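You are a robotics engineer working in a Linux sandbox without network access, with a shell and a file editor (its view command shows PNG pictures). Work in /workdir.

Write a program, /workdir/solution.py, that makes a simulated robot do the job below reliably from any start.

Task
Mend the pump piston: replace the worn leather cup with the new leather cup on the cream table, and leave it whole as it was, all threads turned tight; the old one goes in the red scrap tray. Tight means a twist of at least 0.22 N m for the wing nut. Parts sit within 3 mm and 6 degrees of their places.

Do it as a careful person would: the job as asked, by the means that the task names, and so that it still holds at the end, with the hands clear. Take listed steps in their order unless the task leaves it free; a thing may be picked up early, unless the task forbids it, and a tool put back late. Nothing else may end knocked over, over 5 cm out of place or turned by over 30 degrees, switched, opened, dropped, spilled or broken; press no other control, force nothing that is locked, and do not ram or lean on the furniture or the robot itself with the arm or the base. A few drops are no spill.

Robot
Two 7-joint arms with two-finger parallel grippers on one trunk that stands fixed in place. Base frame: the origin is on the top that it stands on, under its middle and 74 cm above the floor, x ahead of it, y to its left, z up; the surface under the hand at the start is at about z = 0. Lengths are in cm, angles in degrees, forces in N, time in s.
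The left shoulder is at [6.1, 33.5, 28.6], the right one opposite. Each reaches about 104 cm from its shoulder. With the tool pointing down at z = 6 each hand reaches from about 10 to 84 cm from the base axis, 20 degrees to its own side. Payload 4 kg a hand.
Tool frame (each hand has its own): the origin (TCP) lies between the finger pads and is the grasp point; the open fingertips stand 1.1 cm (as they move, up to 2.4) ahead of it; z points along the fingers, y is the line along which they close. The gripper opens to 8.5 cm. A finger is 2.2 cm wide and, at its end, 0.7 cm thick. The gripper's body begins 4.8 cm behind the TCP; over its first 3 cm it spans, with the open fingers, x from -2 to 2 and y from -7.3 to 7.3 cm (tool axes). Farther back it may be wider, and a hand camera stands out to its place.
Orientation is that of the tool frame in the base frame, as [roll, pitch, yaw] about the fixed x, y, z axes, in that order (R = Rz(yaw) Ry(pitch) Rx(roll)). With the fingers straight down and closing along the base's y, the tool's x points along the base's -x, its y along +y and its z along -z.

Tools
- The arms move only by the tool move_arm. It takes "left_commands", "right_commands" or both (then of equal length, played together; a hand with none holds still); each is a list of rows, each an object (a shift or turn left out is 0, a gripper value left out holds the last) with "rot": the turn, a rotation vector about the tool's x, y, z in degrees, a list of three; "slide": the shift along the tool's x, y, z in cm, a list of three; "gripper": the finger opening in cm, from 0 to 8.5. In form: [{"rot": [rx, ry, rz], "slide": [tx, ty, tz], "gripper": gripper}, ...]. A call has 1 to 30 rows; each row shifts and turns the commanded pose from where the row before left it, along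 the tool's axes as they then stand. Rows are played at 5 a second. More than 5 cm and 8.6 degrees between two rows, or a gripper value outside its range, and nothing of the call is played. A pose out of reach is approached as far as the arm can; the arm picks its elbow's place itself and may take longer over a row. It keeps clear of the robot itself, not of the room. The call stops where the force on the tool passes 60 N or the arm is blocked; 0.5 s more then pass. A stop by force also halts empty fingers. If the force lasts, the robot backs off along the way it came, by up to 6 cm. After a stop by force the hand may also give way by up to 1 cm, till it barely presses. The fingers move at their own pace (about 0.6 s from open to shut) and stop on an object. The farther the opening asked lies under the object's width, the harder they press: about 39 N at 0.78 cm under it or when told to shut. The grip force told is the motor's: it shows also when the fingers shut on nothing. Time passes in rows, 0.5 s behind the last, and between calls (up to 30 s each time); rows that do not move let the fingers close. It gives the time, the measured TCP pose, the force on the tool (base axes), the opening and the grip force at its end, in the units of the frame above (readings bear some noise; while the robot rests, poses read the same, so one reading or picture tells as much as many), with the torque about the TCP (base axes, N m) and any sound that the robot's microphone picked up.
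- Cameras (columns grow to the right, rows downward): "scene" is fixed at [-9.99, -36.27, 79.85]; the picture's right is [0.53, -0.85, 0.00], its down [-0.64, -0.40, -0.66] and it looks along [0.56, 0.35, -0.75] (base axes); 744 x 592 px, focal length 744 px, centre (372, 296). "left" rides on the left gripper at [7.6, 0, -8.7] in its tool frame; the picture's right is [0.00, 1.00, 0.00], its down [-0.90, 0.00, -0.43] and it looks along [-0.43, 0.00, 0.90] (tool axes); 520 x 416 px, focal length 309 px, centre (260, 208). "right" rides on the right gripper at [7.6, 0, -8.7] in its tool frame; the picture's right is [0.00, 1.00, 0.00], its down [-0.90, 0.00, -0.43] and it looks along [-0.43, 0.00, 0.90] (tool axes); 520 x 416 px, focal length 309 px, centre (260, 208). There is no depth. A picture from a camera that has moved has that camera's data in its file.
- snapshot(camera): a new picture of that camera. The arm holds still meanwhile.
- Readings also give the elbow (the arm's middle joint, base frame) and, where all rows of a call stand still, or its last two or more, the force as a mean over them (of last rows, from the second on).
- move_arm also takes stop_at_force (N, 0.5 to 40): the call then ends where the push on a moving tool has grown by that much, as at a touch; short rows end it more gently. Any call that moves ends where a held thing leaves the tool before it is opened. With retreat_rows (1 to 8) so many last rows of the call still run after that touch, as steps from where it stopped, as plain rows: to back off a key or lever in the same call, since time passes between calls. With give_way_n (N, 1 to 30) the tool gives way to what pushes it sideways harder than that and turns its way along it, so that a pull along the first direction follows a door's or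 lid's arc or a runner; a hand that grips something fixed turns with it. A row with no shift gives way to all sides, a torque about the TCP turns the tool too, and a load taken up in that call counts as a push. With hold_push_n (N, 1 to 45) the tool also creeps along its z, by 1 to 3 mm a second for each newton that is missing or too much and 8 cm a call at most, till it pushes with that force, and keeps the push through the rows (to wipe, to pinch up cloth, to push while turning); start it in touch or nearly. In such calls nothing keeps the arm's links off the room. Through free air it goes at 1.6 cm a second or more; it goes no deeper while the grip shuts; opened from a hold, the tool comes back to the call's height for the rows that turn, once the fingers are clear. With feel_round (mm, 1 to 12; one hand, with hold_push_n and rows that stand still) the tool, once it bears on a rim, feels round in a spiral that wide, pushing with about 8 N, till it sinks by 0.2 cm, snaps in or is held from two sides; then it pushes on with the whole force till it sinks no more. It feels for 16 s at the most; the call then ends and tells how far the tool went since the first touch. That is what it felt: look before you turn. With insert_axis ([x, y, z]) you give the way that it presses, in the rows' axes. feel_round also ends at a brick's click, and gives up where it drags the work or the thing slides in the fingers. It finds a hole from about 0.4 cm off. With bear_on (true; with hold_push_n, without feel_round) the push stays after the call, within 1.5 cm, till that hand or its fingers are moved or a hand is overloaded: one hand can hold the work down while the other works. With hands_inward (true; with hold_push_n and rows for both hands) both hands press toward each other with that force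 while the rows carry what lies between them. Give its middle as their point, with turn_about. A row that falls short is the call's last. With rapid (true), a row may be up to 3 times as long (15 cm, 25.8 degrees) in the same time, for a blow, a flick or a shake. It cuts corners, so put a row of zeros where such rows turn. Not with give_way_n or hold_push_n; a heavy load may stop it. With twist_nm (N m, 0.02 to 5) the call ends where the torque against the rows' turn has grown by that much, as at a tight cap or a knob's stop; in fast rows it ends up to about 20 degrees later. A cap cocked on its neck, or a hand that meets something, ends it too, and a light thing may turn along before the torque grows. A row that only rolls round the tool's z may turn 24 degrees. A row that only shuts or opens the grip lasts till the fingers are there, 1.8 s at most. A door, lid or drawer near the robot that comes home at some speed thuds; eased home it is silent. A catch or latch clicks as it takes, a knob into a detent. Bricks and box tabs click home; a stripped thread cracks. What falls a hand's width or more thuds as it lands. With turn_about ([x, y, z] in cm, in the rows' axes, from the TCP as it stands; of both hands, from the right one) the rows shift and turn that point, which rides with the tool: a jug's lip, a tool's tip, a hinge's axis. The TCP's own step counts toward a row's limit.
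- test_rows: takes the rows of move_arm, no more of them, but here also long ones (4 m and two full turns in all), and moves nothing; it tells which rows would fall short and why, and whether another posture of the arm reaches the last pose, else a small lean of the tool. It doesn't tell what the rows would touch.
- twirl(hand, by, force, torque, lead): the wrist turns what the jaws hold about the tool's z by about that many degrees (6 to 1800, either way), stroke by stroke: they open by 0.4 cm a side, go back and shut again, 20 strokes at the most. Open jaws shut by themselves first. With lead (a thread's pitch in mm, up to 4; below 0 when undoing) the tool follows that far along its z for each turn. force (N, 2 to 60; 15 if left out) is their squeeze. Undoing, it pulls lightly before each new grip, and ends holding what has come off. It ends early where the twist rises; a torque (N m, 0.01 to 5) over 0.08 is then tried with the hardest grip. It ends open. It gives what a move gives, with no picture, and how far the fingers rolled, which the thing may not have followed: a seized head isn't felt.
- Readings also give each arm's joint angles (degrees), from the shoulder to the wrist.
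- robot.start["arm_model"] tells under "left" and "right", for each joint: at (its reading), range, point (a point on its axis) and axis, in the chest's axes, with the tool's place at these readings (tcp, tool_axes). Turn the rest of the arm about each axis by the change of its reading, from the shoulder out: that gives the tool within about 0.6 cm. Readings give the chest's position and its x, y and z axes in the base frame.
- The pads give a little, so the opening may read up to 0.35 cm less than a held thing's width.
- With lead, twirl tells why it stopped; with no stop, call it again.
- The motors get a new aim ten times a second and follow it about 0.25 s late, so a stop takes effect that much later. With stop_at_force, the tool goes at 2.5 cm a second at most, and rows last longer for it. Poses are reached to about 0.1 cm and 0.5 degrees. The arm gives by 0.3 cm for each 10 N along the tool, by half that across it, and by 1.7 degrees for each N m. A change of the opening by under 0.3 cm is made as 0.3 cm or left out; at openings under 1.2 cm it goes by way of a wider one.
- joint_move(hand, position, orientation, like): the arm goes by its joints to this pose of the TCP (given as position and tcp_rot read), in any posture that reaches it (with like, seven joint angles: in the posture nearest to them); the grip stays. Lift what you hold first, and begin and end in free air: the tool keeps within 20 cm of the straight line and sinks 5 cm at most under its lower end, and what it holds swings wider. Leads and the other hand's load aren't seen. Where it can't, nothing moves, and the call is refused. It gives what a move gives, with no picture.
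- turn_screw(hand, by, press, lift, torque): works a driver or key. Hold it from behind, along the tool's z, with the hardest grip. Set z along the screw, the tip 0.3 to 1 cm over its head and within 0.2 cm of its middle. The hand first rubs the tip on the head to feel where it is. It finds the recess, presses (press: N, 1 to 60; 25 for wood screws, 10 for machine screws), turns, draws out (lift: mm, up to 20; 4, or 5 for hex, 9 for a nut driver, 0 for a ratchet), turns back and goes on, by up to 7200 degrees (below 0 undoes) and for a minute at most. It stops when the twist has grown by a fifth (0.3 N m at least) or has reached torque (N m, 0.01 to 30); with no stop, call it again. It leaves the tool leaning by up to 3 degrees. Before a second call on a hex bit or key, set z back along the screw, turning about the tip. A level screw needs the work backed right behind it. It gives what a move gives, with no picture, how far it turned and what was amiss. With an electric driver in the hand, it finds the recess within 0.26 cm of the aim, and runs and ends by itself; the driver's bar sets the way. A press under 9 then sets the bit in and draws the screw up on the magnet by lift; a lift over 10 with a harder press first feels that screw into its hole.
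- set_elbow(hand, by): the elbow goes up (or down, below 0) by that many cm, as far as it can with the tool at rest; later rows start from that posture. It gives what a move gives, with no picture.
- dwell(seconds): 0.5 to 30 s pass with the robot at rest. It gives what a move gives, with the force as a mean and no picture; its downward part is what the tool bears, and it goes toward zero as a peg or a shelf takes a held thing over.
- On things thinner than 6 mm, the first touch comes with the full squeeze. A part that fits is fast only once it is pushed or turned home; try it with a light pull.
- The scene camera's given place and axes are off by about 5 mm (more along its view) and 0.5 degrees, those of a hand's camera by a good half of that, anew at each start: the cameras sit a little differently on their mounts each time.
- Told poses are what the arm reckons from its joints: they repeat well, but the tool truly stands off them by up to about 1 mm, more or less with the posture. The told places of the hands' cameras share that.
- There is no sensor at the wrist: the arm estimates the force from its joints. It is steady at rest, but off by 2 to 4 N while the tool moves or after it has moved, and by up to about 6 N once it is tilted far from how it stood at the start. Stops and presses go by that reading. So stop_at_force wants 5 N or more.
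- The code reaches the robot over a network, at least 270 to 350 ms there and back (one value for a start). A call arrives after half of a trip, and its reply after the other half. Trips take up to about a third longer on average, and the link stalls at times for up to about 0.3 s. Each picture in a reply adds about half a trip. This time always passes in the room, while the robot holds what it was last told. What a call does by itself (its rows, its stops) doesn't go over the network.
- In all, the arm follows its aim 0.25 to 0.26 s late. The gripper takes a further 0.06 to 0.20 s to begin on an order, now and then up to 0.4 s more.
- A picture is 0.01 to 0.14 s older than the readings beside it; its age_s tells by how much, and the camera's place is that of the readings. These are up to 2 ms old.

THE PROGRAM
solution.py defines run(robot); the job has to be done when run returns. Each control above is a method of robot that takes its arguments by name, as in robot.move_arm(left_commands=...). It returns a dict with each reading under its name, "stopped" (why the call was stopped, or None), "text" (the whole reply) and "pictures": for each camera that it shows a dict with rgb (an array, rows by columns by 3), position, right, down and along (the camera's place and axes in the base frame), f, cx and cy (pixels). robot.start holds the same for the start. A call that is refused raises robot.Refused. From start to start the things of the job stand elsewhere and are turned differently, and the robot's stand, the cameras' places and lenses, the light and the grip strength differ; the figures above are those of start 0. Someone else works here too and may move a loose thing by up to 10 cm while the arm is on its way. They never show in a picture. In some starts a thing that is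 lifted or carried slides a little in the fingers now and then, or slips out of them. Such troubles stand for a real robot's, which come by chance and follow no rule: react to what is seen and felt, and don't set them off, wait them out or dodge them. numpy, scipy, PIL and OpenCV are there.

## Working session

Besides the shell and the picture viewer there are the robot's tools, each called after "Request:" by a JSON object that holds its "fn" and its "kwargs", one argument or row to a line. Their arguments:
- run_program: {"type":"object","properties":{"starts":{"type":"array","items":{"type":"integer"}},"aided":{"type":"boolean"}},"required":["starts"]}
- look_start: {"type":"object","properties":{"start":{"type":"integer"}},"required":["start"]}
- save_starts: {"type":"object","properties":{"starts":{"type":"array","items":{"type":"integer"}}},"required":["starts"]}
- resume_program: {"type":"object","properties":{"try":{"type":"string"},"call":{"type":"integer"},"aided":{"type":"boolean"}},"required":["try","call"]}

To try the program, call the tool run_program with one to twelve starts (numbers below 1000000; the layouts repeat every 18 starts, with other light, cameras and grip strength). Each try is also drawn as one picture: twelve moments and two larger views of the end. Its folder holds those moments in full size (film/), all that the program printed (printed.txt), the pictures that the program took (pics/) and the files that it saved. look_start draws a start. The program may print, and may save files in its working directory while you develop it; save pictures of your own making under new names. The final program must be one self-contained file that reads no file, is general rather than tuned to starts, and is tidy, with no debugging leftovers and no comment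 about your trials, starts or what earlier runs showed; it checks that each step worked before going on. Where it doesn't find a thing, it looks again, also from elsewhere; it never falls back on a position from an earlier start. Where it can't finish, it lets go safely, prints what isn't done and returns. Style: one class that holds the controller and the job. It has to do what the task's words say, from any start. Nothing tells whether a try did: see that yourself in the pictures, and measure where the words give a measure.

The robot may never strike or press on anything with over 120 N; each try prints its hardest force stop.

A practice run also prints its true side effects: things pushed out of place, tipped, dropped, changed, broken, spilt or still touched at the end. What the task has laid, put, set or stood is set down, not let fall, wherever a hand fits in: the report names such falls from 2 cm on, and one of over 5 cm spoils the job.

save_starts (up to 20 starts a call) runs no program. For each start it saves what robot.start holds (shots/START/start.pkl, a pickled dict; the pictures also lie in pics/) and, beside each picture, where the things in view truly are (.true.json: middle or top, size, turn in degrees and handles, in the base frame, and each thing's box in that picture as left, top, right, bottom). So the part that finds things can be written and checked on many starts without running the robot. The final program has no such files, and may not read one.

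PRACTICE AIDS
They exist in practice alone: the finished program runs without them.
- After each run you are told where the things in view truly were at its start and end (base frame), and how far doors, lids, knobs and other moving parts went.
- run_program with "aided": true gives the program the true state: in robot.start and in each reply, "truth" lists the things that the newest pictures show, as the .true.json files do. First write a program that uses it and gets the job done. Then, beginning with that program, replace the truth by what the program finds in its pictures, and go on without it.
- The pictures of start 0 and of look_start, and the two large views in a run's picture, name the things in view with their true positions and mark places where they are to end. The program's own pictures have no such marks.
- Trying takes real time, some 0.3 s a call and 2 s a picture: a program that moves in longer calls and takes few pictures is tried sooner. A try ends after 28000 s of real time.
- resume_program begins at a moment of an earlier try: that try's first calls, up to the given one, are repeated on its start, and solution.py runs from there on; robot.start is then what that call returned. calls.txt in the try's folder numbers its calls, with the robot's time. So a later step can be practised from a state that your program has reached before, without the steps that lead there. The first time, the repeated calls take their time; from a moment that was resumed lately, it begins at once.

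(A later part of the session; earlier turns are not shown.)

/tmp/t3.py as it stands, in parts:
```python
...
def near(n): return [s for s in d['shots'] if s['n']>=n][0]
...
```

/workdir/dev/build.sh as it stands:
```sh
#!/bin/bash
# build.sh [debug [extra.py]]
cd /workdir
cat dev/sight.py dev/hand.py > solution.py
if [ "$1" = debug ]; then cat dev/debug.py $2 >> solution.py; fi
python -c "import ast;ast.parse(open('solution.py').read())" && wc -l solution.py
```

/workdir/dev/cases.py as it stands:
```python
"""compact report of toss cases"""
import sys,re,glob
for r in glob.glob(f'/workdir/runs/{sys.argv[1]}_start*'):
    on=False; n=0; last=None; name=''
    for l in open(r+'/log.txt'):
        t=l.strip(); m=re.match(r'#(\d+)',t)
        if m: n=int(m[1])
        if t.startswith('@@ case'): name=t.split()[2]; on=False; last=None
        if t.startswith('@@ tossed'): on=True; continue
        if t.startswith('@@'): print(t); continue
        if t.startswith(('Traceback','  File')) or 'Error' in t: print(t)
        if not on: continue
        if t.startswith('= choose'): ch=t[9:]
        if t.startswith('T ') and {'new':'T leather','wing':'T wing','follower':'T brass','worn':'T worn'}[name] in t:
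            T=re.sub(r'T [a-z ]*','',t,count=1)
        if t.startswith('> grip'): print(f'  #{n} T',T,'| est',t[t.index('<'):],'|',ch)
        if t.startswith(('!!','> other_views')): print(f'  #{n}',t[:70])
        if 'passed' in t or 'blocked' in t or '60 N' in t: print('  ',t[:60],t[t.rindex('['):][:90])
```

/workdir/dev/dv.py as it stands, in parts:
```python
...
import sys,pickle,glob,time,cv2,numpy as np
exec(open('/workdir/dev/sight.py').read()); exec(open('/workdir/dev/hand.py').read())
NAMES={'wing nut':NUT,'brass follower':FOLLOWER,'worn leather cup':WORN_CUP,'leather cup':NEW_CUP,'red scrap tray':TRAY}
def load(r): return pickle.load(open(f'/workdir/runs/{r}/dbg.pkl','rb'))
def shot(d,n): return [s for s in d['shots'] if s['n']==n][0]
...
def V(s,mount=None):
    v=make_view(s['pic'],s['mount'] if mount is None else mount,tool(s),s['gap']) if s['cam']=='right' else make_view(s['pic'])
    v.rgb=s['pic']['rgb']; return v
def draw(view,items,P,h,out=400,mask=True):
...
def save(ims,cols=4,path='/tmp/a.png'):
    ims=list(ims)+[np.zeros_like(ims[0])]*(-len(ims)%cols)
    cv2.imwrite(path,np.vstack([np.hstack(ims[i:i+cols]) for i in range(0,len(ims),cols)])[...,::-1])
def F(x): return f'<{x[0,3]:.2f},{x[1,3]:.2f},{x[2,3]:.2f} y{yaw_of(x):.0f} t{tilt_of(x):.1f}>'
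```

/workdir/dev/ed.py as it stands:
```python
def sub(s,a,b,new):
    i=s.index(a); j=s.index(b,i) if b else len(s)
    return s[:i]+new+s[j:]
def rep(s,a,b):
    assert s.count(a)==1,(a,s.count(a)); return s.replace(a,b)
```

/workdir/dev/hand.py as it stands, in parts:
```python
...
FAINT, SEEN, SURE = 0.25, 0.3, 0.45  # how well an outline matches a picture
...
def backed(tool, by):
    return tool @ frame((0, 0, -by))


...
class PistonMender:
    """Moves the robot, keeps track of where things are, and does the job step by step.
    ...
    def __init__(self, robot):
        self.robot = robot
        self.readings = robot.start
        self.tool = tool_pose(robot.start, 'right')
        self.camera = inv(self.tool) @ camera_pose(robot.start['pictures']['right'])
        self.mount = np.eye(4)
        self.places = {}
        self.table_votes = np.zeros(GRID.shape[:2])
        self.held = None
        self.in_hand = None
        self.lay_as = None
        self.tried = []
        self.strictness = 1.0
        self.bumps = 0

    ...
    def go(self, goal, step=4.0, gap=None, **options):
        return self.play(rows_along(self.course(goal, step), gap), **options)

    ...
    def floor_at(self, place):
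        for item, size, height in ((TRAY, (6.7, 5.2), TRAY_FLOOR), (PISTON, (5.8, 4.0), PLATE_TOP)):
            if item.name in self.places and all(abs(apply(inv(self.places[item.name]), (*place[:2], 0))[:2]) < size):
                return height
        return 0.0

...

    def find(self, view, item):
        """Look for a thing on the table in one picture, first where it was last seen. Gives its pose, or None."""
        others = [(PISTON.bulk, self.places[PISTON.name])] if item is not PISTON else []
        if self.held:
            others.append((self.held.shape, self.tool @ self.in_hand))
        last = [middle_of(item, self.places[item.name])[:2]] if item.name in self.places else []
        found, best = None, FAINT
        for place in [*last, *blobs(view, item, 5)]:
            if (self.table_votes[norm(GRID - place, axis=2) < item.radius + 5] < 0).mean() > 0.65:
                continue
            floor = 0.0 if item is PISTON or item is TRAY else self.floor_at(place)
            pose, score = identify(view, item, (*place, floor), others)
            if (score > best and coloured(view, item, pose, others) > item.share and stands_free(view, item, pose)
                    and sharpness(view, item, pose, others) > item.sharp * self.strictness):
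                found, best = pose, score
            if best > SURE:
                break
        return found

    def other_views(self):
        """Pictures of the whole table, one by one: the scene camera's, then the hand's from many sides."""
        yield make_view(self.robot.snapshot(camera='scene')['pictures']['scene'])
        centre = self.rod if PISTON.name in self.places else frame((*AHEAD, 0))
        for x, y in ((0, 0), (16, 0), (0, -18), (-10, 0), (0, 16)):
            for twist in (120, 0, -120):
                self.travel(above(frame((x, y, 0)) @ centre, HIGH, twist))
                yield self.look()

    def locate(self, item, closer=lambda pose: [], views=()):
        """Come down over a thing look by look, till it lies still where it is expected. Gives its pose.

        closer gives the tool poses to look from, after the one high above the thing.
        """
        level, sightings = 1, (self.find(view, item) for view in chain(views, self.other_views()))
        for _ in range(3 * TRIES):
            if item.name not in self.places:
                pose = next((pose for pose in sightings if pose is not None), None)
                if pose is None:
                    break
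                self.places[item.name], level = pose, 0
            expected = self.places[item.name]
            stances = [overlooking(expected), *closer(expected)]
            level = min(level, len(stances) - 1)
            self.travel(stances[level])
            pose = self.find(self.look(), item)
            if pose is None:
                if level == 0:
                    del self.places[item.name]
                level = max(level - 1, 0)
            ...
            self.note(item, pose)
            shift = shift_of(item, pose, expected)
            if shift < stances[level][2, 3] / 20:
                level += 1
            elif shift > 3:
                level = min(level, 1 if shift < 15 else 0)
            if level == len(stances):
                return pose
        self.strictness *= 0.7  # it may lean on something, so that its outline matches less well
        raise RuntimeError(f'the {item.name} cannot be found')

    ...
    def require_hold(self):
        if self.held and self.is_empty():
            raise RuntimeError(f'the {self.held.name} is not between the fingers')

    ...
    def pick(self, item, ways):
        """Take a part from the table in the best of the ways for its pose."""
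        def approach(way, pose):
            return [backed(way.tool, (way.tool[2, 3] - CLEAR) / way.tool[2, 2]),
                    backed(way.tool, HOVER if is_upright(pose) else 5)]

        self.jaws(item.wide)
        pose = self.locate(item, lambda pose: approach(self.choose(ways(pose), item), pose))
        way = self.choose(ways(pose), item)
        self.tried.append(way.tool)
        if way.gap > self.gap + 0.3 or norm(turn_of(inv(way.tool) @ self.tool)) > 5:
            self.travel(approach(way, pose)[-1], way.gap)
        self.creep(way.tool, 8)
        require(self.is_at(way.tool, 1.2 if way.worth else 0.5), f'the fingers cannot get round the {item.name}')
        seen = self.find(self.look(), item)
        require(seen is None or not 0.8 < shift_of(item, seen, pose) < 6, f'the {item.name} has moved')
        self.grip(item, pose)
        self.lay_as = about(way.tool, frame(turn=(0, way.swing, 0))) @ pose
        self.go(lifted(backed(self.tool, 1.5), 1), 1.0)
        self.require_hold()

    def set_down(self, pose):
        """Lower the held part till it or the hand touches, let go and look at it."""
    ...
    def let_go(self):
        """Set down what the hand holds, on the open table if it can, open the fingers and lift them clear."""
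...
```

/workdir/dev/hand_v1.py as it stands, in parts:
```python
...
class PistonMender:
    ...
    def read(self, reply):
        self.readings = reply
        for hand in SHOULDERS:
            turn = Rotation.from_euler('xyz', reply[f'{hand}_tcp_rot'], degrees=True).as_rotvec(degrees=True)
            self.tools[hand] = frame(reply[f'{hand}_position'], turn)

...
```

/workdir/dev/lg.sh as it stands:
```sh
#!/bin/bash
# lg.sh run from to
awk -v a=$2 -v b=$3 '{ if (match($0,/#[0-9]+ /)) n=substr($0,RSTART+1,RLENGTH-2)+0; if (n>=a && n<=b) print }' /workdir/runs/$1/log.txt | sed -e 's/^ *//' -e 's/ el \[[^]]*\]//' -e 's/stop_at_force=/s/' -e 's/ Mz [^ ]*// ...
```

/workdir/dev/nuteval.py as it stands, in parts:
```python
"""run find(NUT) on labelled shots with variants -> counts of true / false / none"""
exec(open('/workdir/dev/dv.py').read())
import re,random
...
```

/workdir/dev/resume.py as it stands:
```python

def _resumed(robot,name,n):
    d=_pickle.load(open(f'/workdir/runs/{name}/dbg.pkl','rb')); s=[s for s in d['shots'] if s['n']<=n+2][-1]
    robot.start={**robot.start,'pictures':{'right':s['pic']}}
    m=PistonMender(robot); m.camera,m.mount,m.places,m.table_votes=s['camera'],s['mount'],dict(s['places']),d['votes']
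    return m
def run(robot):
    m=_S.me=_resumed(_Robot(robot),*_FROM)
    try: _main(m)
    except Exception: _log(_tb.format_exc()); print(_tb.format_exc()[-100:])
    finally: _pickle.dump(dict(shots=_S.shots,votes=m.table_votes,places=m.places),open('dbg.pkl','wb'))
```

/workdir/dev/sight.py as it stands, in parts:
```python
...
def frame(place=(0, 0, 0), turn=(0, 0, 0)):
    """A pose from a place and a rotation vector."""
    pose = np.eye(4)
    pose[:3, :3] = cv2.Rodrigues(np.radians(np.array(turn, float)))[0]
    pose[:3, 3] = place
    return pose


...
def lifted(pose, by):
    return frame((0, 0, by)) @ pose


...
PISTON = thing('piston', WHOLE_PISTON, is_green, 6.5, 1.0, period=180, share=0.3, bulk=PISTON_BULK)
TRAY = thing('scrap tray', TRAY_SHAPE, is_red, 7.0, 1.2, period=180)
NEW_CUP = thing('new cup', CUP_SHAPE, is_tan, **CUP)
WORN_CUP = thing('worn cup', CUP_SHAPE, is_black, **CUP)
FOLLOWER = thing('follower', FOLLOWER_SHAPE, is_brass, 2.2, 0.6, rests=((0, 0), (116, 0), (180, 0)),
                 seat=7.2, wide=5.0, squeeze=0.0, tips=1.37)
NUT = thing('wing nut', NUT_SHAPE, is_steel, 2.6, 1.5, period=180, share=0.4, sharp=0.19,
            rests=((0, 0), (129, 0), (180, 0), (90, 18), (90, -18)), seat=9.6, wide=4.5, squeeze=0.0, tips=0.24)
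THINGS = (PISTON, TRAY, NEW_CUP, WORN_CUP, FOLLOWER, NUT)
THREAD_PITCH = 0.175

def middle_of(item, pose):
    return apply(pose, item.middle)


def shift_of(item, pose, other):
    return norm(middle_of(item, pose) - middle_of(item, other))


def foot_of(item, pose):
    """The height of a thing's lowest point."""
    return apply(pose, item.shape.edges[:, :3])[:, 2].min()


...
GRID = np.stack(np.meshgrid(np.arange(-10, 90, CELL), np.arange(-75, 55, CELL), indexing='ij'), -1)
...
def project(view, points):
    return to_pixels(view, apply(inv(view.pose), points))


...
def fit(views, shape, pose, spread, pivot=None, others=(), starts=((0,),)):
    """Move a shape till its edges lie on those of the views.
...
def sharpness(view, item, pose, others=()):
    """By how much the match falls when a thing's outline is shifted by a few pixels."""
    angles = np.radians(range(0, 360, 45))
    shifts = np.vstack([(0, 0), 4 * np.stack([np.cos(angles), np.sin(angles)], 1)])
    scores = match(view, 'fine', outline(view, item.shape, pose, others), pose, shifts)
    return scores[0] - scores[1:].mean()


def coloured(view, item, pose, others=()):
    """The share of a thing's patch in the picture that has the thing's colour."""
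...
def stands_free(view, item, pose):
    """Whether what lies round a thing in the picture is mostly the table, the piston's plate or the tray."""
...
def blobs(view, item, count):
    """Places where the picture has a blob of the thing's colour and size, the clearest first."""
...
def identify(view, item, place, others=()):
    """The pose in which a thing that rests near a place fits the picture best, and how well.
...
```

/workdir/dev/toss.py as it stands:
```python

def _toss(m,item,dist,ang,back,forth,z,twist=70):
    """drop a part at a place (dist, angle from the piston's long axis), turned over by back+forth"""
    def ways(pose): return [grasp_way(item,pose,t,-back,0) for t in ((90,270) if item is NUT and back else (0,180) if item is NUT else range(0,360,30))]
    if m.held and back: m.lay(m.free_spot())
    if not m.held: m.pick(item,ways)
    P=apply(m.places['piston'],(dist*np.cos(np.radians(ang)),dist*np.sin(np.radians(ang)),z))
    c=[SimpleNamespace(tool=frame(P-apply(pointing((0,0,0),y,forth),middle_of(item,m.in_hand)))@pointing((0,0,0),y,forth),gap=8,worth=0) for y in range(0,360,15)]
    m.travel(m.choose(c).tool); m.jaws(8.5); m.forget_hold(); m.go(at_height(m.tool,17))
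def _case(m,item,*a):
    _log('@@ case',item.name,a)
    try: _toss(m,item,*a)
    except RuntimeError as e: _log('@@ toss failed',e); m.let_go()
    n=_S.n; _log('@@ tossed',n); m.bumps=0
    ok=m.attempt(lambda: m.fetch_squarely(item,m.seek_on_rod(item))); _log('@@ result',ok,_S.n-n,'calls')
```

View /tmp/a.png

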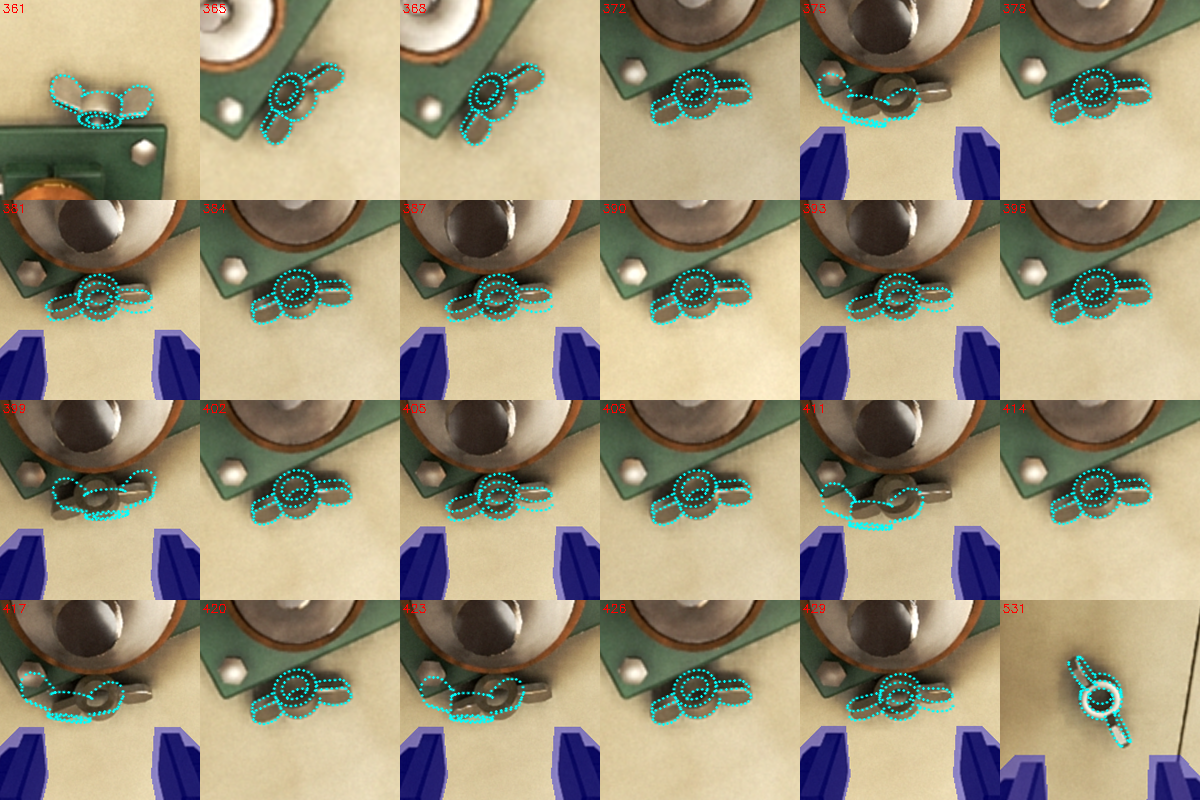

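```bash
cd /workdir && cat > /tmp/t16.py <<'EOF'
exec(open('/workdir/dev/dv.py').read())
d=load('031_start2'); ims=[]; out=[]
for s in d['shots']:
    n=s['n']
    if not(915<n<1900) or s['held']: continue
    v=V(s); T=s['truth']['wing nut']; o=[(PISTON.bulk,s['places']['piston'])]; c=np.array(T['centre'])
    u=project(v,c)
    if not(10<u[0]<v.clear.shape[1]-10 and 10<u[1]<v.clear.shape[0]-10) or not v.clear[int(u[1]),int(u[0])] or (inv(v.pose)@[*c,1])[2]<0: continue
    pose,sc=identify(v,NUT,np.array((*c[:2],0)),o)
    b=blobs(v,NUT,12); k=[i for i,p in enumerate(b) if norm(p-c[:2])<2.5]
    print(n,s['cam'],F(pose),'sc %.2f col %.2f sharp %.2f'%(sc,coloured(v,NUT,pose,o),sharpness(v,NUT,pose,o)),stands_free(v,NUT,pose),'d%.0f'%norm(c-v.pose[:3,3]),'blob',k,'votes %.2f'%(d['votes'][norm(GRID-c[:2],axis=2)<7.6]<0).mean())
    im=draw(v,[(NUT.shape,pose)],c,6,200); cv2.putText(im,str(n),(2,12),0,.4,(255,0,0),1); ims.append(im)
    if len(ims)==17: break
ims.append(cv2.resize(shot(d,930)['pic']['rgb'],(200,200)))
save(ims,6)
EOF
python /tmp/t16.py
```

```text
921 right <51.96,-16.91,2.03 y-170 t180.0> sc 0.44 col 0.60 sharp 0.32 True d20 blob [0] votes 0.00
930 right <52.36,-18.06,2.03 y-173 t180.0> sc 0.37 col 0.27 sharp 0.24 True d30 blob [9] votes 0.00
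944 scene <54.87,-17.03,0.00 y15 t0.0> sc 0.21 col 0.83 sharp 0.13 True d126 blob [] votes 0.00
994 right <53.02,-17.70,0.00 y8 t0.0> sc 0.29 col 0.69 sharp 0.22 True d45 blob [4] votes 0.00
997 right <51.82,-17.12,0.00 y8 t0.0> sc 0.56 col 0.68 sharp 0.41 True d41 blob [3] votes 0.00
1001 right <51.98,-17.03,2.03 y-171 t180.0> sc 0.49 col 0.66 sharp 0.33 True d25 blob [0] votes 0.00
1008 right <52.27,-18.05,2.03 y-174 t180.0> sc 0.35 col 0.26 sharp 0.21 True d30 blob [9] votes 0.00
1015 right <51.91,-17.16,0.00 y9 t0.0> sc 0.58 col 0.71 sharp 0.40 True d40 blob [3] votes 0.00
1019 right <51.98,-17.01,2.03 y-171 t180.0> sc 0.52 col 0.63 sharp 0.35 True d25 blob [0] votes 0.00
1026 right <52.35,-18.08,2.03 y-178 t180.0> sc 0.35 col 0.23 sharp 0.22 True d30 blob [] votes 0.00
1182 scene <53.13,-15.37,0.00 y8 t0.0> sc 0.22 col 0.87 sharp 0.08 False d126 blob [] votes 0.00
1184 right <53.07,-17.71,0.00 y6 t0.0> sc 0.29 col 0.63 sharp 0.22 True d45 blob [3] votes 0.00
1187 right <51.82,-17.12,0.00 y9 t0.0> sc 0.55 col 0.73 sharp 0.40 True d41 blob [4] votes 0.00
1191 right <52.00,-16.99,2.03 y-172 t180.0> sc 0.55 col 0.66 sharp 0.36 True d25 blob [0] votes 0.00
1198 right <52.37,-18.17,2.03 y-177 t180.0> sc 0.36 col 0.24 sharp 0.23 True d30 blob [] votes 0.00
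1213 right <52.43,-17.69,0.00 y7 t0.0> sc 0.38 col 0.62 sharp 0.22 True d42 blob [4] votes 0.00
1216 right <51.87,-17.11,0.00 y9 t0.0> sc 0.56 col 0.64 sharp 0.40 True d41 blob [4] votes 0.00
```

View /tmp/a.png

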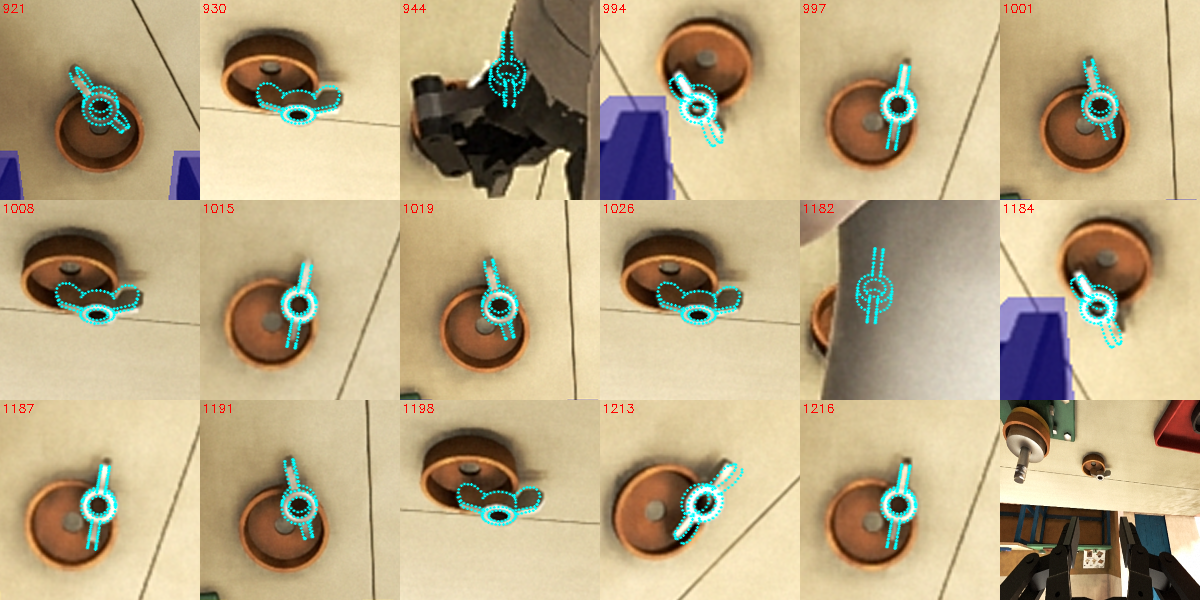

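```bash
cd /workdir && awk '{ if (match($0,/#[0-9]+ /)) n=substr($0,RSTART+1,RLENGTH-2)+0; if ($0 ~ /T leather cup/ && n<1000) print n,$0 }' runs/031_start2/log.txt | sed 's/  */ /g' | head; dev/lg.sh 031_start2 505 560 130 | grep -v identify | cut -c1-140 | head -70
```

```text
6 T leather cup [47.1, 1.5, 0.8] y 131.0 t 0
111 T leather cup [47.1, 1.6, 0.8] y 130.0 t 0
301 T leather cup [47.1, 1.8, 0.8] y 128.0 t 0
311 T leather cup [47.1, 1.8, 0.8] y 128.0 t 1
318 T leather cup [46.8, 1.9, 0.8] y 127.0 t 0
880 T leather cup [46.9, 1.9, 0.8] y 127.0 t 0
900 T leather cup [46.9, 1.8, 0.8] y 127.0 t 0
915 T leather cup [50.4, -15.9, 4.8] y 33.0 t 0
920 T leather cup [50.4, -15.9, 0.8] y 39.0 t 0
#505 r1 1405.8 [52.95,-17.73,2.62] y-39 l57 F [0.2,-0.8,-2.1] g 6.76 0.1 j7 132.5 
#506 r4 1407.4 [52.88,-17.74,11.03] y-39 l57 F [0.3,-1.9,-1.6] g 6.76 0.1 j7 128.3 
T wing nut [52.7,-17.6,1.1] y -144.0 t 0
> pick wing nut fn
#508 r1 1414.9 [52.88,-17.74,11.0] y-39 l57 F [0.4,-2.0,-1.8] g 4.56 0.0 j7 128.3 
> locate wing nut fn
= choose way<52.75,-17.59,2.64 y171 t180.0> g5.8 w-2.5 s0
#510 r3 1416.8 [52.85,-17.72,16.53] y-39 l57 F [-0.8,-1.5,-1.8] g 4.56 0.1 j7 125.2 
#511 r2 1418.0 [52.92,-17.75,16.48] y-39 l57 F [-1.3,-1.9,-1.5] g 4.56 0.0 j7 125.2 
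#512 r8 1420.4 [52.89,-17.72,16.57] y-39 l0 F [0.9,-0.8,1.2] g 4.56 0.2 j7 108.2 
#513 r19 1425.0 [52.7,-17.6,16.55] y171 l0 F [0.3,0.3,0.1] g 4.56 0.2 j7 -21.9 
= choose way<52.72,-17.55,2.64 y171 t180.0> g5.8 w-2.5 s0
#516 r12 1437.8 [52.63,-17.68,6.06] y171 l0 F [1.3,-1.3,1.5] g 4.56 0.1 j7 -19.1 s12 
= locate -> <52.76,-17.51,0.00 y36 t0.0>
= choose way<52.76,-17.51,2.64 y171 t180.0> g5.8 w-2.5 s0
#519 r2 1441.5 [52.77,-17.63,6.1] y171 l0 F [0.2,-0.6,0.8] g 5.76 0.2 j7 -18.4 s12 
#520 r8 1443.9 [52.78,-17.55,2.66] y171 l0 F [1.0,-0.2,0.1] g 5.76 0.0 j7 -17.9 s8 
> grip wing nut <52.76,-17.51,0.00 y36 t0.0>
#522 r1 1447.5 [52.8,-17.55,2.67] y171 l0 F [0.1,-0.6,1.4] g 2.04 36.7 j7 -18.3 
#523 r4 1449.1 [52.76,-17.51,5.17] y171 l0 F [-0.6,1.3,0.1] g 2.04 36.8 j7 -18.8 
> lay [52.0,-17.0,0.0]
= choose way<52.04,-17.01,2.67 y171 t179.9> g3.6 w0.0 s0
#525 r3 1451.2 [52.07,-17.03,6.68] y171 l0 F [0.1,-1.2,0.2] g 2.04 37.1 j7 -19.8 s12 
T wing nut [52.1,-17.1,5.1] y -157.0 t 0
= fit (<51.99,-16.99,3.97 y24 t1.2>,0.51) in tool <-0.07,0.09,2.68 y147 t179.2>
> set_down <52.00,-17.00,0.00 y36 t0.0>
#527 r8 1455.0 [52.05,-17.06,3.38] y-177 l1 F [-0.9,-0.5,0.6] g 2.04 36.3 j7 -10.4 s10 
#528 r10 1457.8 [52.09,-16.94,2.66] y-176 l1 F [0.2,-0.5,1.2] g 2.04 36.7 j7 -10.1 s6 ['stopped in row 10 touch
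#529 r1 1459.0 [52.09,-16.94,2.65] y-176 l1 F [0.5,-0.4,0.9] g 3.6 0.0 j7 -10.1 
#530 r4 1460.6 [52.12,-16.89,10.97] y-176 l1 F [0.2,-0.5,0.3] g 3.6 0.1 j7 -11.2 
T wing nut [52.1,-16.9,1.1] y -146.0 t 0
> pick wing nut fn
#532 r1 1463.8 [52.12,-16.89,10.97] y-176 l1 F [0.2,-0.6,0.4] g 4.52 0.2 j7 -11.2 
> locate wing nut fn
= choose way<51.67,-17.42,2.87 y-131 t160.0> g4.5 w-3.2 s0
#534 r3 1465.8 [52.09,-16.93,16.55] y-176 l1 F [-0.4,0.6,1.0] g 4.52 0.1 j7 -11.9 
#535 r3 1467.2 [51.14,-17.93,16.49] y-165 l6 F [0.6,0.1,2.8] g 4.52 0.0 j7 -1.2 
#536 r3 1468.6 [50.27,-19.09,16.53] y-154 l11 F [0.2,-0.6,1.4] g 4.52 0.0 j7 11.8 
#537 r3 1470.0 [49.35,-20.12,16.57] y-142 l15 F [-0.4,-0.3,0.9] g 4.52 0.0 j7 30.1 
#538 r3 1471.5 [48.43,-21.12,16.44] y-131 l20 F [-0.6,-0.9,2.5] g 4.52 0.0 j7 50.4 
#539 r2 1472.7 [48.49,-21.22,16.43] y-130 l20 F [0.0,-0.7,1.8] g 4.52 0.1 j7 50.6 
= choose way<52.45,-17.39,2.33 y124 t138.0> g6.9 w3.5 s110
#542 r3 1476.7 [49.98,-22.15,16.52] y-144 l17 F [0.5,1.7,0.7] g 4.52 0.1 j7 31.9 
#543 r3 1478.1 [51.42,-23.05,16.48] y-159 l15 F [0.9,-0.1,0.9] g 4.52 0.0 j7 13.8 
#544 r3 1479.5 [52.92,-23.89,16.5] y-173 l12 F [0.7,0.9,1.2] g 4.52 0.0 j7 -1.6 
#545 r3 1480.9 [54.44,-24.75,16.47] y173 l10 F [-0.8,0.5,1.2] g 4.52 0.1 j7 -14.5 
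#546 r3 1482.3 [55.91,-25.71,16.49] y159 l7 F [-1.0,1.3,2.3] g 4.52 0.1 j7 -25.4 
#547 r3 1483.8 [57.42,-26.62,16.46] y145 l4 F [0.3,-0.1,1.8] g 4.52 0.1 j7 -35.6 
#548 r3 1485.2 [58.85,-27.51,16.53] y131 l1 F [-0.7,-1.0,-1.3] g 4.52 0.1 j7 -45.3 
#549 r2 1486.4 [59.64,-27.98,16.49] y124 l0 F [-0.5,0.8,-0.3] g 4.52 0.0 j7 -50.1 
#550 r2 1487.6 [59.59,-27.97,16.48] y124 l0 F [-0.8,0.9,0.0] g 4.52 0.1 j7 -50.0 
#551 r3 1489.0 [59.63,-27.9,16.47] y124 l14 F [0.0,-0.5,0.4] g 4.52 0.0 j7 -43.4 
#552 r3 1490.5 [59.64,-27.87,16.52] y124 l28 F [-0.5,-0.4,-0.5] g 4.52 0.1 j7 -40.6 
#553 r3 1491.9 [59.61,-28.03,16.49] y124 l42 F [-1.8,-0.1,1.5] g 4.52 0.1 j7 -41.2 
#554 r2 1493.1 [59.56,-27.93,16.48] y124 l42 F [-1.2,-1.1,-0.3] g 4.52 0.1 j7 -40.7 
= choose way<66.74,0.80,2.73 y90 t138.0> g6.9 w3.5 s110
#557 r3 1500.1 [59.57,-27.95,23.76] y124 l42 F [-0.1,0.6,-1.3] g 4.52 0.2 j7 -46.2 
#558 r3 1502.8 [59.69,-27.87,30.98] y124 l42 F [1.2,-1.7,-0.2] g 4.52 0.0 j7 -69.5 
#559 r2 1504.0 [59.54,-27.78,30.96] y124 l42 F [-0.2,-1.8,-0.2] g 4.52 0.1 j7 -69.5 
#560 r3 1505.5 [59.65,-27.82,31.0] y125 l28 F [0.4,-1.6,0.8] g 4.52 0.1 j7 -68.3 
```

```bash
cd /workdir && awk '{ if (match($0,/#[0-9]+ /)) n=substr($0,RSTART+1,RLENGTH-2)+0; if (n==540 || n==555) print }' runs/031_start2/log.txt | sed 's/  */ /g' | cut -c1-140
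```

```text
 #540 snap right
 > find view wing nut
 = identify wing nut (52.10,-16.92,0.00) -> (<52.10,-16.88,2.03 y-146 t180.0>,0.58)
 = coloured wing nut <52.10,-16.88,2.03 y-146 t180.0> -> 0.99
 = find -> <52.10,-16.88,2.03 y-146 t180.0>
 = choose way<52.45,-17.39,2.33 y124 t138.0> g6.9 w3.5 s110
 #555 snap right
 > find view wing nut
 = identify wing nut (52.10,-16.88,0.00) -> (<52.07,-16.82,0.00 y33 t0.0>,0.38)
 = coloured wing nut <52.07,-16.82,0.00 y33 t0.0> -> 0.80
 = identify wing nut (67.00,0.00,0.40) -> (<66.74,1.42,2.43 y0 t180.0>,0.44)
 = coloured wing nut <66.74,1.42,2.43 y0 t180.0> -> 0.70
 = identify wing nut (53.00,-17.50,0.00) -> (<52.11,-16.82,0.00 y37 t0.0>,0.39)
 = identify wing nut (29.50,6.00,0.00) -> (<30.41,9.08,1.04 y-125 t90.0>,0.21)
 = identify wing nut (58.50,8.50,0.00) -> (<59.63,4.73,1.04 y-172 t90.0>,0.27)
 = identify wing nut (26.50,9.00,0.00) -> (<27.63,8.53,0.00 y38 t0.0>,0.28)
 = find -> <66.74,1.42,2.43 y0 t180.0>
 = choose way<66.74,0.80,2.73 y90 t138.0> g6.9 w3.5 s110
```

```bash
cd /workdir && cat > /tmp/t17.py <<'EOF'
exec(open('/workdir/dev/dv.py').read())
d=load('031_start2')
for n in (375,381,399,411,423,555,930,908):
    s=shot(d,n); v=V(s); o=[(PISTON.bulk,s['places']['piston'])]; last=s['places']['wing nut']
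    for sp in ((1,1,0,0,0,15),(1,1,0.3,8,8,15)):
        pose,sc,_=fit([v],NUT.shape,last,sp,others=o,pivot=frame(middle_of(NUT,last)))
        print(n,F(last),F(pose),'sc %.2f col %.2f sharp %.2f'%(sc,coloured(v,NUT,pose,o),sharpness(v,NUT,pose,o)),stands_free(v,NUT,pose))
s=shot(d,555); v=V(s); pose,sc=identify(v,NUT,(67,0,.4),o); print(sc,sharpness(v,NUT,pose,o),F(s['places']['worn cup']))
R=pickle.load(open('/tmp/nuteval2.pkl','rb')); cur=None
for r in R:
    if r['old'] and (r['drop40']>.17)!=r['ok']:
        if cur!=r['r']: d=load(r['r']); cur=r['r']
        s=shot(d,r['n']); near={k:round(norm(middle_of(NUT,r['pose'])[:2]-p[:2,3]),1) for k,p in s['places'].items() if k!='wing nut'}
        k=min(near,key=near.get); print(r['ok'],r['r'],r['n'],round(r['sc'],2),round(r['drop40'],2),round(r['dist']),k,near[k])
EOF
python /tmp/t17.py
```

```text
375 <37.68,-11.26,1.48 y171 t129.0> <37.67,-11.25,1.48 y169 t129.0> sc 0.31 col 0.67 sharp 0.20 True
375 <37.68,-11.26,1.48 y171 t129.0> <37.65,-11.28,1.52 y169 t133.0> sc 0.34 col 0.72 sharp 0.25 True
381 <37.67,-11.23,1.48 y171 t129.0> <37.69,-11.32,1.48 y171 t129.0> sc 0.31 col 0.66 sharp 0.22 True
381 <37.67,-11.23,1.48 y171 t129.0> <37.69,-11.34,1.55 y170 t132.1> sc 0.38 col 0.67 sharp 0.28 True
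399 <37.70,-11.25,1.48 y170 t129.0> <37.70,-11.30,1.48 y170 t129.0> sc 0.32 col 0.68 sharp 0.21 True
399 <37.70,-11.25,1.48 y170 t129.0> <37.67,-11.35,1.54 y170 t132.7> sc 0.39 col 0.68 sharp 0.30 True
411 <37.69,-11.28,1.48 y171 t129.0> <37.70,-11.30,1.48 y169 t129.0> sc 0.28 col 0.66 sharp 0.18 True
411 <37.69,-11.28,1.48 y171 t129.0> <37.68,-11.32,1.52 y169 t132.9> sc 0.37 col 0.69 sharp 0.28 True
423 <37.70,-11.24,1.48 y171 t129.0> <37.70,-11.30,1.48 y168 t129.0> sc 0.28 col 0.62 sharp 0.18 True
423 <37.70,-11.24,1.48 y171 t129.0> <37.68,-11.29,1.55 y169 t132.5> sc 0.33 col 0.65 sharp 0.24 True
555 <52.10,-16.88,2.03 y-146 t180.0> <51.65,-16.68,2.03 y-159 t180.0> sc 0.18 col 0.68 sharp 0.12 True
555 <52.10,-16.88,2.03 y-146 t180.0> <51.59,-16.56,1.96 y-160 t171.3> sc 0.19 col 0.64 sharp 0.13 True
930 <51.96,-16.91,2.03 y-170 t180.0> <52.07,-16.47,2.03 y-170 t180.0> sc 0.16 col 0.09 sharp 0.11 True
930 <51.96,-16.91,2.03 y-170 t180.0> <52.17,-17.00,1.40 y-172 t166.3> sc 0.16 col 0.04 sharp 0.11 True
908 <48.00,3.37,2.03 y-81 t180.0> <47.88,3.14,2.03 y-79 t180.0> sc 0.33 col 0.58 sharp 0.15 False
908 <48.00,3.37,2.03 y-81 t180.0> <48.07,3.49,2.47 y-82 t175.4> sc 0.48 col 0.59 sharp 0.32 False
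0.43960416758304455 0.2208790361499084 <66.70,-1.13,0.40 y-0 t0.0>
False 019_start2 175 0.41 0.2 46 scrap tray 2.4
False 019_start2 182 0.29 0.23 94 follower 27.1
False 019_start2 182 0.27 0.19 88 follower 32.7
False 020_start2 640 0.27 0.19 79 follower 24.8
False 020_start2 643 0.34 0.17 77 follower 24.3
True 022_start2 429 0.39 0.17 27 follower 4.6
False 022_start2 468 0.31 0.19 78 follower 24.8
False 022_start2 2449 0.27 0.17 44 follower 17.5
False 024_start47 174 0.28 0.17 19 piston 5.5
True 024_start41 127 0.32 0.13 32 piston 15.5
False 024_start30 193 0.31 0.17 40 scrap tray 0.8
False 026_start1007 176 0.3 0.17 36 new cup 21.9
False 026_start1007 143 0.25 0.17 24 piston 5.6
False 026_start1009 207 0.32 0.22 51 new cup 24.0
True 026_start1004 140 0.26 0.13 34 piston 15.4
True 016_start11 614 0.25 0.16 49 piston 22.0
False 016_start11 614 0.36 0.23 52 piston 43.4
True 016_start11 480 0.28 0.16 25 piston 23.3
True 016_start11 373 0.26 0.1 25 piston 25.8
False 016_start11 537 0.28 0.19 43 piston 40.7
False 016_start11 122 0.29 0.17 49 new cup 22.3
False 027_start2021 296 0.32 0.17 42 scrap tray 0.6
False 027_start2021 373 0.32 0.26 74 worn cup 50.8
True 027_start2021 649 0.28 0.15 42 scrap tray 18.1
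```

```bash
cd /workdir && cat > /tmp/e5.py <<'EOF'
exec(open('/workdir/dev/ed.py').read())
s=open('/workdir/dev/sight.py').read()
s=rep(s,"THINGS = (PISTON, TRAY, NEW_CUP, WORN_CUP, FOLLOWER, NUT)\n","PARTS = (NEW_CUP, WORN_CUP, FOLLOWER, NUT)\nTHINGS = (PISTON, TRAY, *PARTS)\n")
open('/workdir/dev/sight.py','w').write(s)
s=open('/workdir/dev/hand.py').read()
s=rep(s,"        self.strictness = 1.0\n","")
s=rep(s,"        self.strictness *= 0.7  # it may lean on something, so that its outline matches less well\n","")
s=sub(s,"    def find(self","    def other_views",'''    def is_taken(self, item, pose):
        """Whether another part already lies where a part seems to be."""
        return any(shift_of(part, self.places[part.name], pose) < part.radius + 0.7
                   for part in PARTS if part is not item and part.name in self.places)

    def find(self, view, item):
        """Look for a thing on the table in one picture, first where it was last seen. Gives its pose, or None."""
        def is_credible(pose):
            return (coloured(view, item, pose, others) > item.share and stands_free(view, item, pose)
                    and sharpness(view, item, pose, others) > item.sharp and not (loose and self.is_taken(item, pose)))

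        loose, last = item is not PISTON and item is not TRAY, self.places.get(item.name)
        others = [(PISTON.bulk, self.places[PISTON.name])] if item is not PISTON else []
        if self.held:
            others.append((self.held.shape, self.tool @ self.in_hand))
        found, best = None, FAINT
        for place in [*([] if last is None else [middle_of(item, last)[:2]]), *blobs(view, item, 5)]:
            if (self.table_votes[norm(GRID - place, axis=2) < item.radius + 5] < 0).mean() > 0.65:
                continue
            pose, score = identify(view, item, (*place, self.floor_at(place) if loose else 0.0), others)
            if score > best and is_credible(pose):
                found, best = pose, score
            if best > SURE:
                break
        if found is None and loose and last is not None:  # it may lean on something
            pose, score, _ = fit([view], item.shape, last, (1, 1, 0.3, 8, 8, 15), frame(middle_of(item, last)), others)
            if score > SEEN and is_credible(pose) and foot_of(item, pose) < 2:
                return pose
        return found

''')
s=rep(s,'''            if pose is None:
                if level == 0:
''','''            if pose is None:
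                self.tried.append(stances[level])
                if level == 0:
''')
s=rep(s,'''        self.go(lifted(backed(self.tool, 1.5), 1), 1.0)
        self.require_hold()
''','''        self.go(lifted(backed(self.tool, 1.5), 1), 1.0)
        self.require_hold()
        self.tried.pop()
''')
open('/workdir/dev/hand.py','w').write(s)
EOF
python /tmp/e5.py; grep -n "def shift_of" -A2 dev/sight.py
```

```text
214:def shift_of(item, pose, other):
215-    return norm(middle_of(item, pose) - middle_of(item, other))
216-
```

```bash
cd /workdir && sed -i 's/< part.radius + 0.7/< part.radius + 0.5/' dev/hand.py && cat >> dev/toss.py <<'EOF'
_look0=PistonMender.look
def _look1(s):
    if _S.n>getattr(_S,'cap',1e9): raise ValueError('too many calls')
    return _look0(s)
PistonMender.look=_look1
_case0=_case
def _case(m,item,*a):
    _S.cap=_S.n+450; m.tried=[]; _case0(m,item,*a)
EOF
cat dev/resume.py dev/toss.py > /tmp/x2.py && cat >> /tmp/x2.py <<'EOF'
_FROM=('016_start2',156)
def _main(m):
    m.let_go()
    for a in ((6.0,180,0,0,6),(5,90,0,30,10),(4.4,100,0,0,7),(6.5,30,30,60,6),(12,130,40,60,10),(4.2,80,20,40,9),(6.2,150,40,60,7),(22,160,30,50,9)):
        _case(m,NUT,*a)
EOF
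dev/build.sh debug /tmp/x2.py
```

```text
1314 solution.py
```

Request:
{"fn": "resume_program", "kwargs": {
  "try": "016_start2",
  "call": 156,
  "aided": true
}}

```text
start 2: the program ran to its end; ended at 1926 s after 784 calls; force stops 0; side effects: yd pump nut is still touched; picture: runs/032_start2/film.png
truly, at the start (base frame, cm): leather cup middle [40.0, -6.5, 5.0], turned 0.0 degrees; piston spacer middle [40.0, -6.5, 5.7], turned 0.0 degrees; leather cup middle [47.1, 1.5, 0.8], turned 131.0 degrees; brass follower middle [40.0, -6.5, 8.4], turned 0.0 degrees; wing nut middle [40.0, -6.5, 10.6], turned 0.0 degrees; worn leather cup middle [40.0, -6.5, 7.6], turned 0.0 degrees; pump scrap top [67.0, -1.5, 0.4], turned 0.0 degrees; leaflet middle [51.5, 21.4, 13.3], turned -10.0 degrees
truly, at the end (base frame, cm): leather cup middle [40.0, -6.5, 5.0], turned 0.0 degrees; piston spacer middle [40.0, -6.5, 5.7], turned 0.0 degrees; leather cup middle [47.1, 1.5, 0.8], turned 131.0 degrees; brass follower middle [28.0, 5.0, 1.2], turned -16.0 degrees; wing nut middle [52.7, -17.5, 3.6], turned -106.0 degrees; worn leather cup middle [66.7, -1.2, 1.2], turned 30.0 degrees; pump scrap top [67.0, -1.5, 0.4], turned 0.0 degrees; red scrap tray middle [67.0, -1.5, 1.2], turned 0.0 degrees; leaflet middle [51.5, 21.4, 13.3], turned -10.0 degrees
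```

```bash
cd /workdir && python dev/cases.py 032 | awk '/other_views/{c++; next} {if(c) print "   other_views x" c; c=0; print}' | cut -c1-170
```

```text
@@ case wing nut (6.0, 180, 0, 0, 6)
  #56 T [47.2, -8.3, 1.4] y -11.0 t 25 | est <47.05,-8.18,0.00 y172 t0.0> | way<47.05,-8.18,2.64 y-158 t180.0> g4.8 w-2.5 s0
  #79 T [52.0, -16.9, 1.1] y -11.0 t 0 | est <51.99,-16.90,0.00 y170 t0.0> | way<51.99,-16.90,2.64 y170 t180.0> g4.5 w-0.0 s0
@@ result True 61 calls
@@ case wing nut (5, 90, 0, 30, 10)
  #122 T [42.3, -12.2, 0.9] y 17.0 t 129 | est <42.05,-11.23,1.48 y-162 t129.0> | way<42.60,-12.93,2.33 y108 t138.0> g6.9 w3.5 s99
  #159 T [52.9, -18.5, 1.1] y -136.0 t 0 | est <52.85,-18.43,0.00 y43 t0.0> | way<52.85,-18.43,2.64 y-137 t180.0> g4.5 w-0.0 s0
@@ result True 64 calls
@@ case wing nut (4.4, 100, 0, 0, 7)
  #191 T [42.6, -12.2, 0.9] y -160.0 t 129 | est <42.31,-11.28,1.48 y-161 t129.0> | way<42.91,-12.97,2.33 y109 t138.0> g6.9 w3.5 s99
  #227 T [52.9, -18.4, 1.1] y 47.0 t 0 | est <52.96,-18.32,0.00 y48 t0.0> | way<52.96,-18.32,2.64 y-132 t180.0> g4.5 w-0.0 s0
@@ result True 62 calls
@@ case wing nut (6.5, 30, 30, 60, 6)
@@ toss failed something is in the way of the hand
  #309 T [53.0, -18.5, 3.6] y 47.0 t 0 | est <52.20,-16.89,0.00 y108 t0.0> | way<52.20,-16.89,2.64 y-72 t180.0> g4.5 w-0.0 s0
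@@ result True 13 calls
@@ case wing nut (12, 130, 40, 60, 10)
  #386 T [46.3, -14.3, 1.1] y 51.0 t 0 | est <46.34,-14.28,0.00 y52 t0.0> | way<46.34,-14.28,2.64 y127 t180.0> g6.9 w-2.5 s0
  #409 T [52.0, -17.0, 1.1] y 126.0 t 0 | est <52.07,-16.92,0.00 y127 t0.0> | way<52.07,-16.92,2.64 y127 t180.0> g4.5 w-0.0 s0
@@ result True 54 calls
@@ case wing nut (4.2, 80, 20, 40, 9)
  #481 T [40.9, -14.2, 0.9] y -39.0 t 129 | est <41.44,-13.54,1.48 y140 t129.0> | way<40.69,-14.43,2.13 y-115 t180.0> g6.9 w-1.2 s0
  #512 T [52.1, -17.3, 0.9] y -175.0 t 129 | est <52.17,-18.36,1.48 y6 t129.0> | way<51.98,-16.58,2.33 y-84 t138.0> g6.9 w3.5 s99
  #548 T [52.9, -18.2, 1.1] y -135.0 t 0 | est <52.93,-18.09,0.00 y45 t0.0> | way<52.93,-18.09,2.64 y-135 t180.0> g4.5 w-0.0 s0
@@ result True 92 calls
@@ case wing nut (6.2, 150, 40, 60, 7)
  #625 T [48.6, -12.1, 1.0] y -137.0 t 90 | est <49.31,-12.77,1.04 y-47 t90.0> | way<48.30,-11.67,2.14 y133 t180.0> g6.8 w-0.0 s0
  #649 T [52.2, -17.5, 1.0] y -168.0 t 90 | est <52.37,-18.48,1.04 y-79 t90.0> | way<52.03,-16.77,2.31 y-79 t169.0> g6.8 w3.5 s68
  #681 T [52.7, -17.5, 1.1] y -107.0 t 0 | est <52.65,-17.50,0.00 y74 t0.0> | way<52.65,-17.50,2.64 y-106 t180.0> g4.5 w-0.0 s0
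@@ result True 87 calls
@@ case wing nut (22, 160, 30, 50, 9)
  #749 T [61.3, -19.9, 1.0] y -168.0 t 90 | est <61.53,-20.93,1.04 y-79 t90.0> | way<61.18,-19.21,2.31 y-79 t169.0> g6.8 w3.5 s68
  #781 T [52.6, -17.4, 1.1] y -106.0 t 0 | est <52.59,-17.36,0.00 y75 t0.0> | way<52.59,-17.36,2.64 y-105 t180.0> g4.5 w-0.0 s0
@@ result True 51 calls
```

```bash
cd /workdir && dev/build.sh && awk 'length>120' solution.py; python -m pyflakes solution.py 2>&1 | head; python - <<'EOF'
import ast,re
src=open('/workdir/solution.py').read(); t=ast.parse(src)
names=[n.name for n in ast.walk(t) if isinstance(n,ast.FunctionDef)]+[x.id for n in t.body if isinstance(n,ast.Assign) for tt in n.targets for x in ast.walk(tt) if isinstance(x,ast.Name)]+[a.asname or a.name for n in t.body if isinstance(n,(ast.Import,ast.ImportFrom)) for a in n.names]
print([n for n in names if len(re.findall(r'\b'+n+r'\b',src))<2])
EOF
sed -n '/    def is_taken/,/    def on_rod/p' solution.py
```

```text
1208 solution.py
python3.13: No module named pyflakes
['__init__']
    def is_taken(self, item, pose):
        """Whether another part already lies where a part seems to be."""
        return any(shift_of(part, self.places[part.name], pose) < part.radius + 0.5
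                   for part in PARTS if part is not item and part.name in self.places)

    def find(self, view, item):
        """Look for a thing on the table in one picture, first where it was last seen. Gives its pose, or None."""
        def is_credible(pose):
            return (coloured(view, item, pose, others) > item.share and stands_free(view, item, pose)
                    and sharpness(view, item, pose, others) > item.sharp and not (loose and self.is_taken(item, pose)))

        loose, last = item is not PISTON and item is not TRAY, self.places.get(item.name)
        others = [(PISTON.bulk, self.places[PISTON.name])] if item is not PISTON else []
        if self.held:
            others.append((self.held.shape, self.tool @ self.in_hand))
        found, best = None, FAINT
        for place in [*([] if last is None else [middle_of(item, last)[:2]]), *blobs(view, item, 5)]:
            if (self.table_votes[norm(GRID - place, axis=2) < item.radius + 5] < 0).mean() > 0.65:
                continue
            pose, score = identify(view, item, (*place, self.floor_at(place) if loose else 0.0), others)
            if score > best and is_credible(pose):
                found, best = pose, score
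            if best > SURE:
                break
        if found is None and loose and last is not None:  # it may lean on something
            pose, score, _ = fit([view], item.shape, last, (1, 1, 0.3, 8, 8, 15), frame(middle_of(item, last)), others)
            if score > SEEN and is_credible(pose) and foot_of(item, pose) < 2:
                return pose
        return found

    def other_views(self):
        """Pictures of the whole table, one by one: the scene camera's, then the hand's from many sides."""
        yield make_view(self.robot.snapshot(camera='scene')['pictures']['scene'])
        centre = self.rod if PISTON.name in self.places else frame((*AHEAD, 0))
        for x, y in ((0, 0), (16, 0), (0, -18), (-10, 0), (0, 16)):
            for twist in (120, 0, -120):
                self.travel(above(frame((x, y, 0)) @ centre, HIGH, twist))
                yield self.look()

    def locate(self, item, closer=lambda pose: [], views=()):
        """Come down over a thing look by look, till it lies still where it is expected. Gives its pose.

        closer gives the tool poses to look from, after the one high above the thing.
        """
        level, sightings = 1, (self.find(view, item) for view in chain(views, self.other_views()))
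        for _ in range(3 * TRIES):
            if item.name not in self.places:
                pose = next((pose for pose in sightings if pose is not None), None)
                if pose is None:
                    break
                self.places[item.name], level = pose, 0
            expected = self.places[item.name]
            stances = [overlooking(expected), *closer(expected)]
            level = min(level, len(stances) - 1)
            self.travel(stances[level])
            pose = self.find(self.look(), item)
            if pose is None:
                self.tried.append(stances[level])
                if level == 0:
                    del self.places[item.name]
                level = max(level - 1, 0)
                continue
            self.note(item, pose)
            shift = shift_of(item, pose, expected)
            if shift < stances[level][2, 3] / 20:
                level += 1
            elif shift > 3:
                level = min(level, 1 if shift < 15 else 0)
            if level == len(stances):
                return pose
        raise RuntimeError(f'the {item.name} cannot be found')

    def on_rod(self, item):
```

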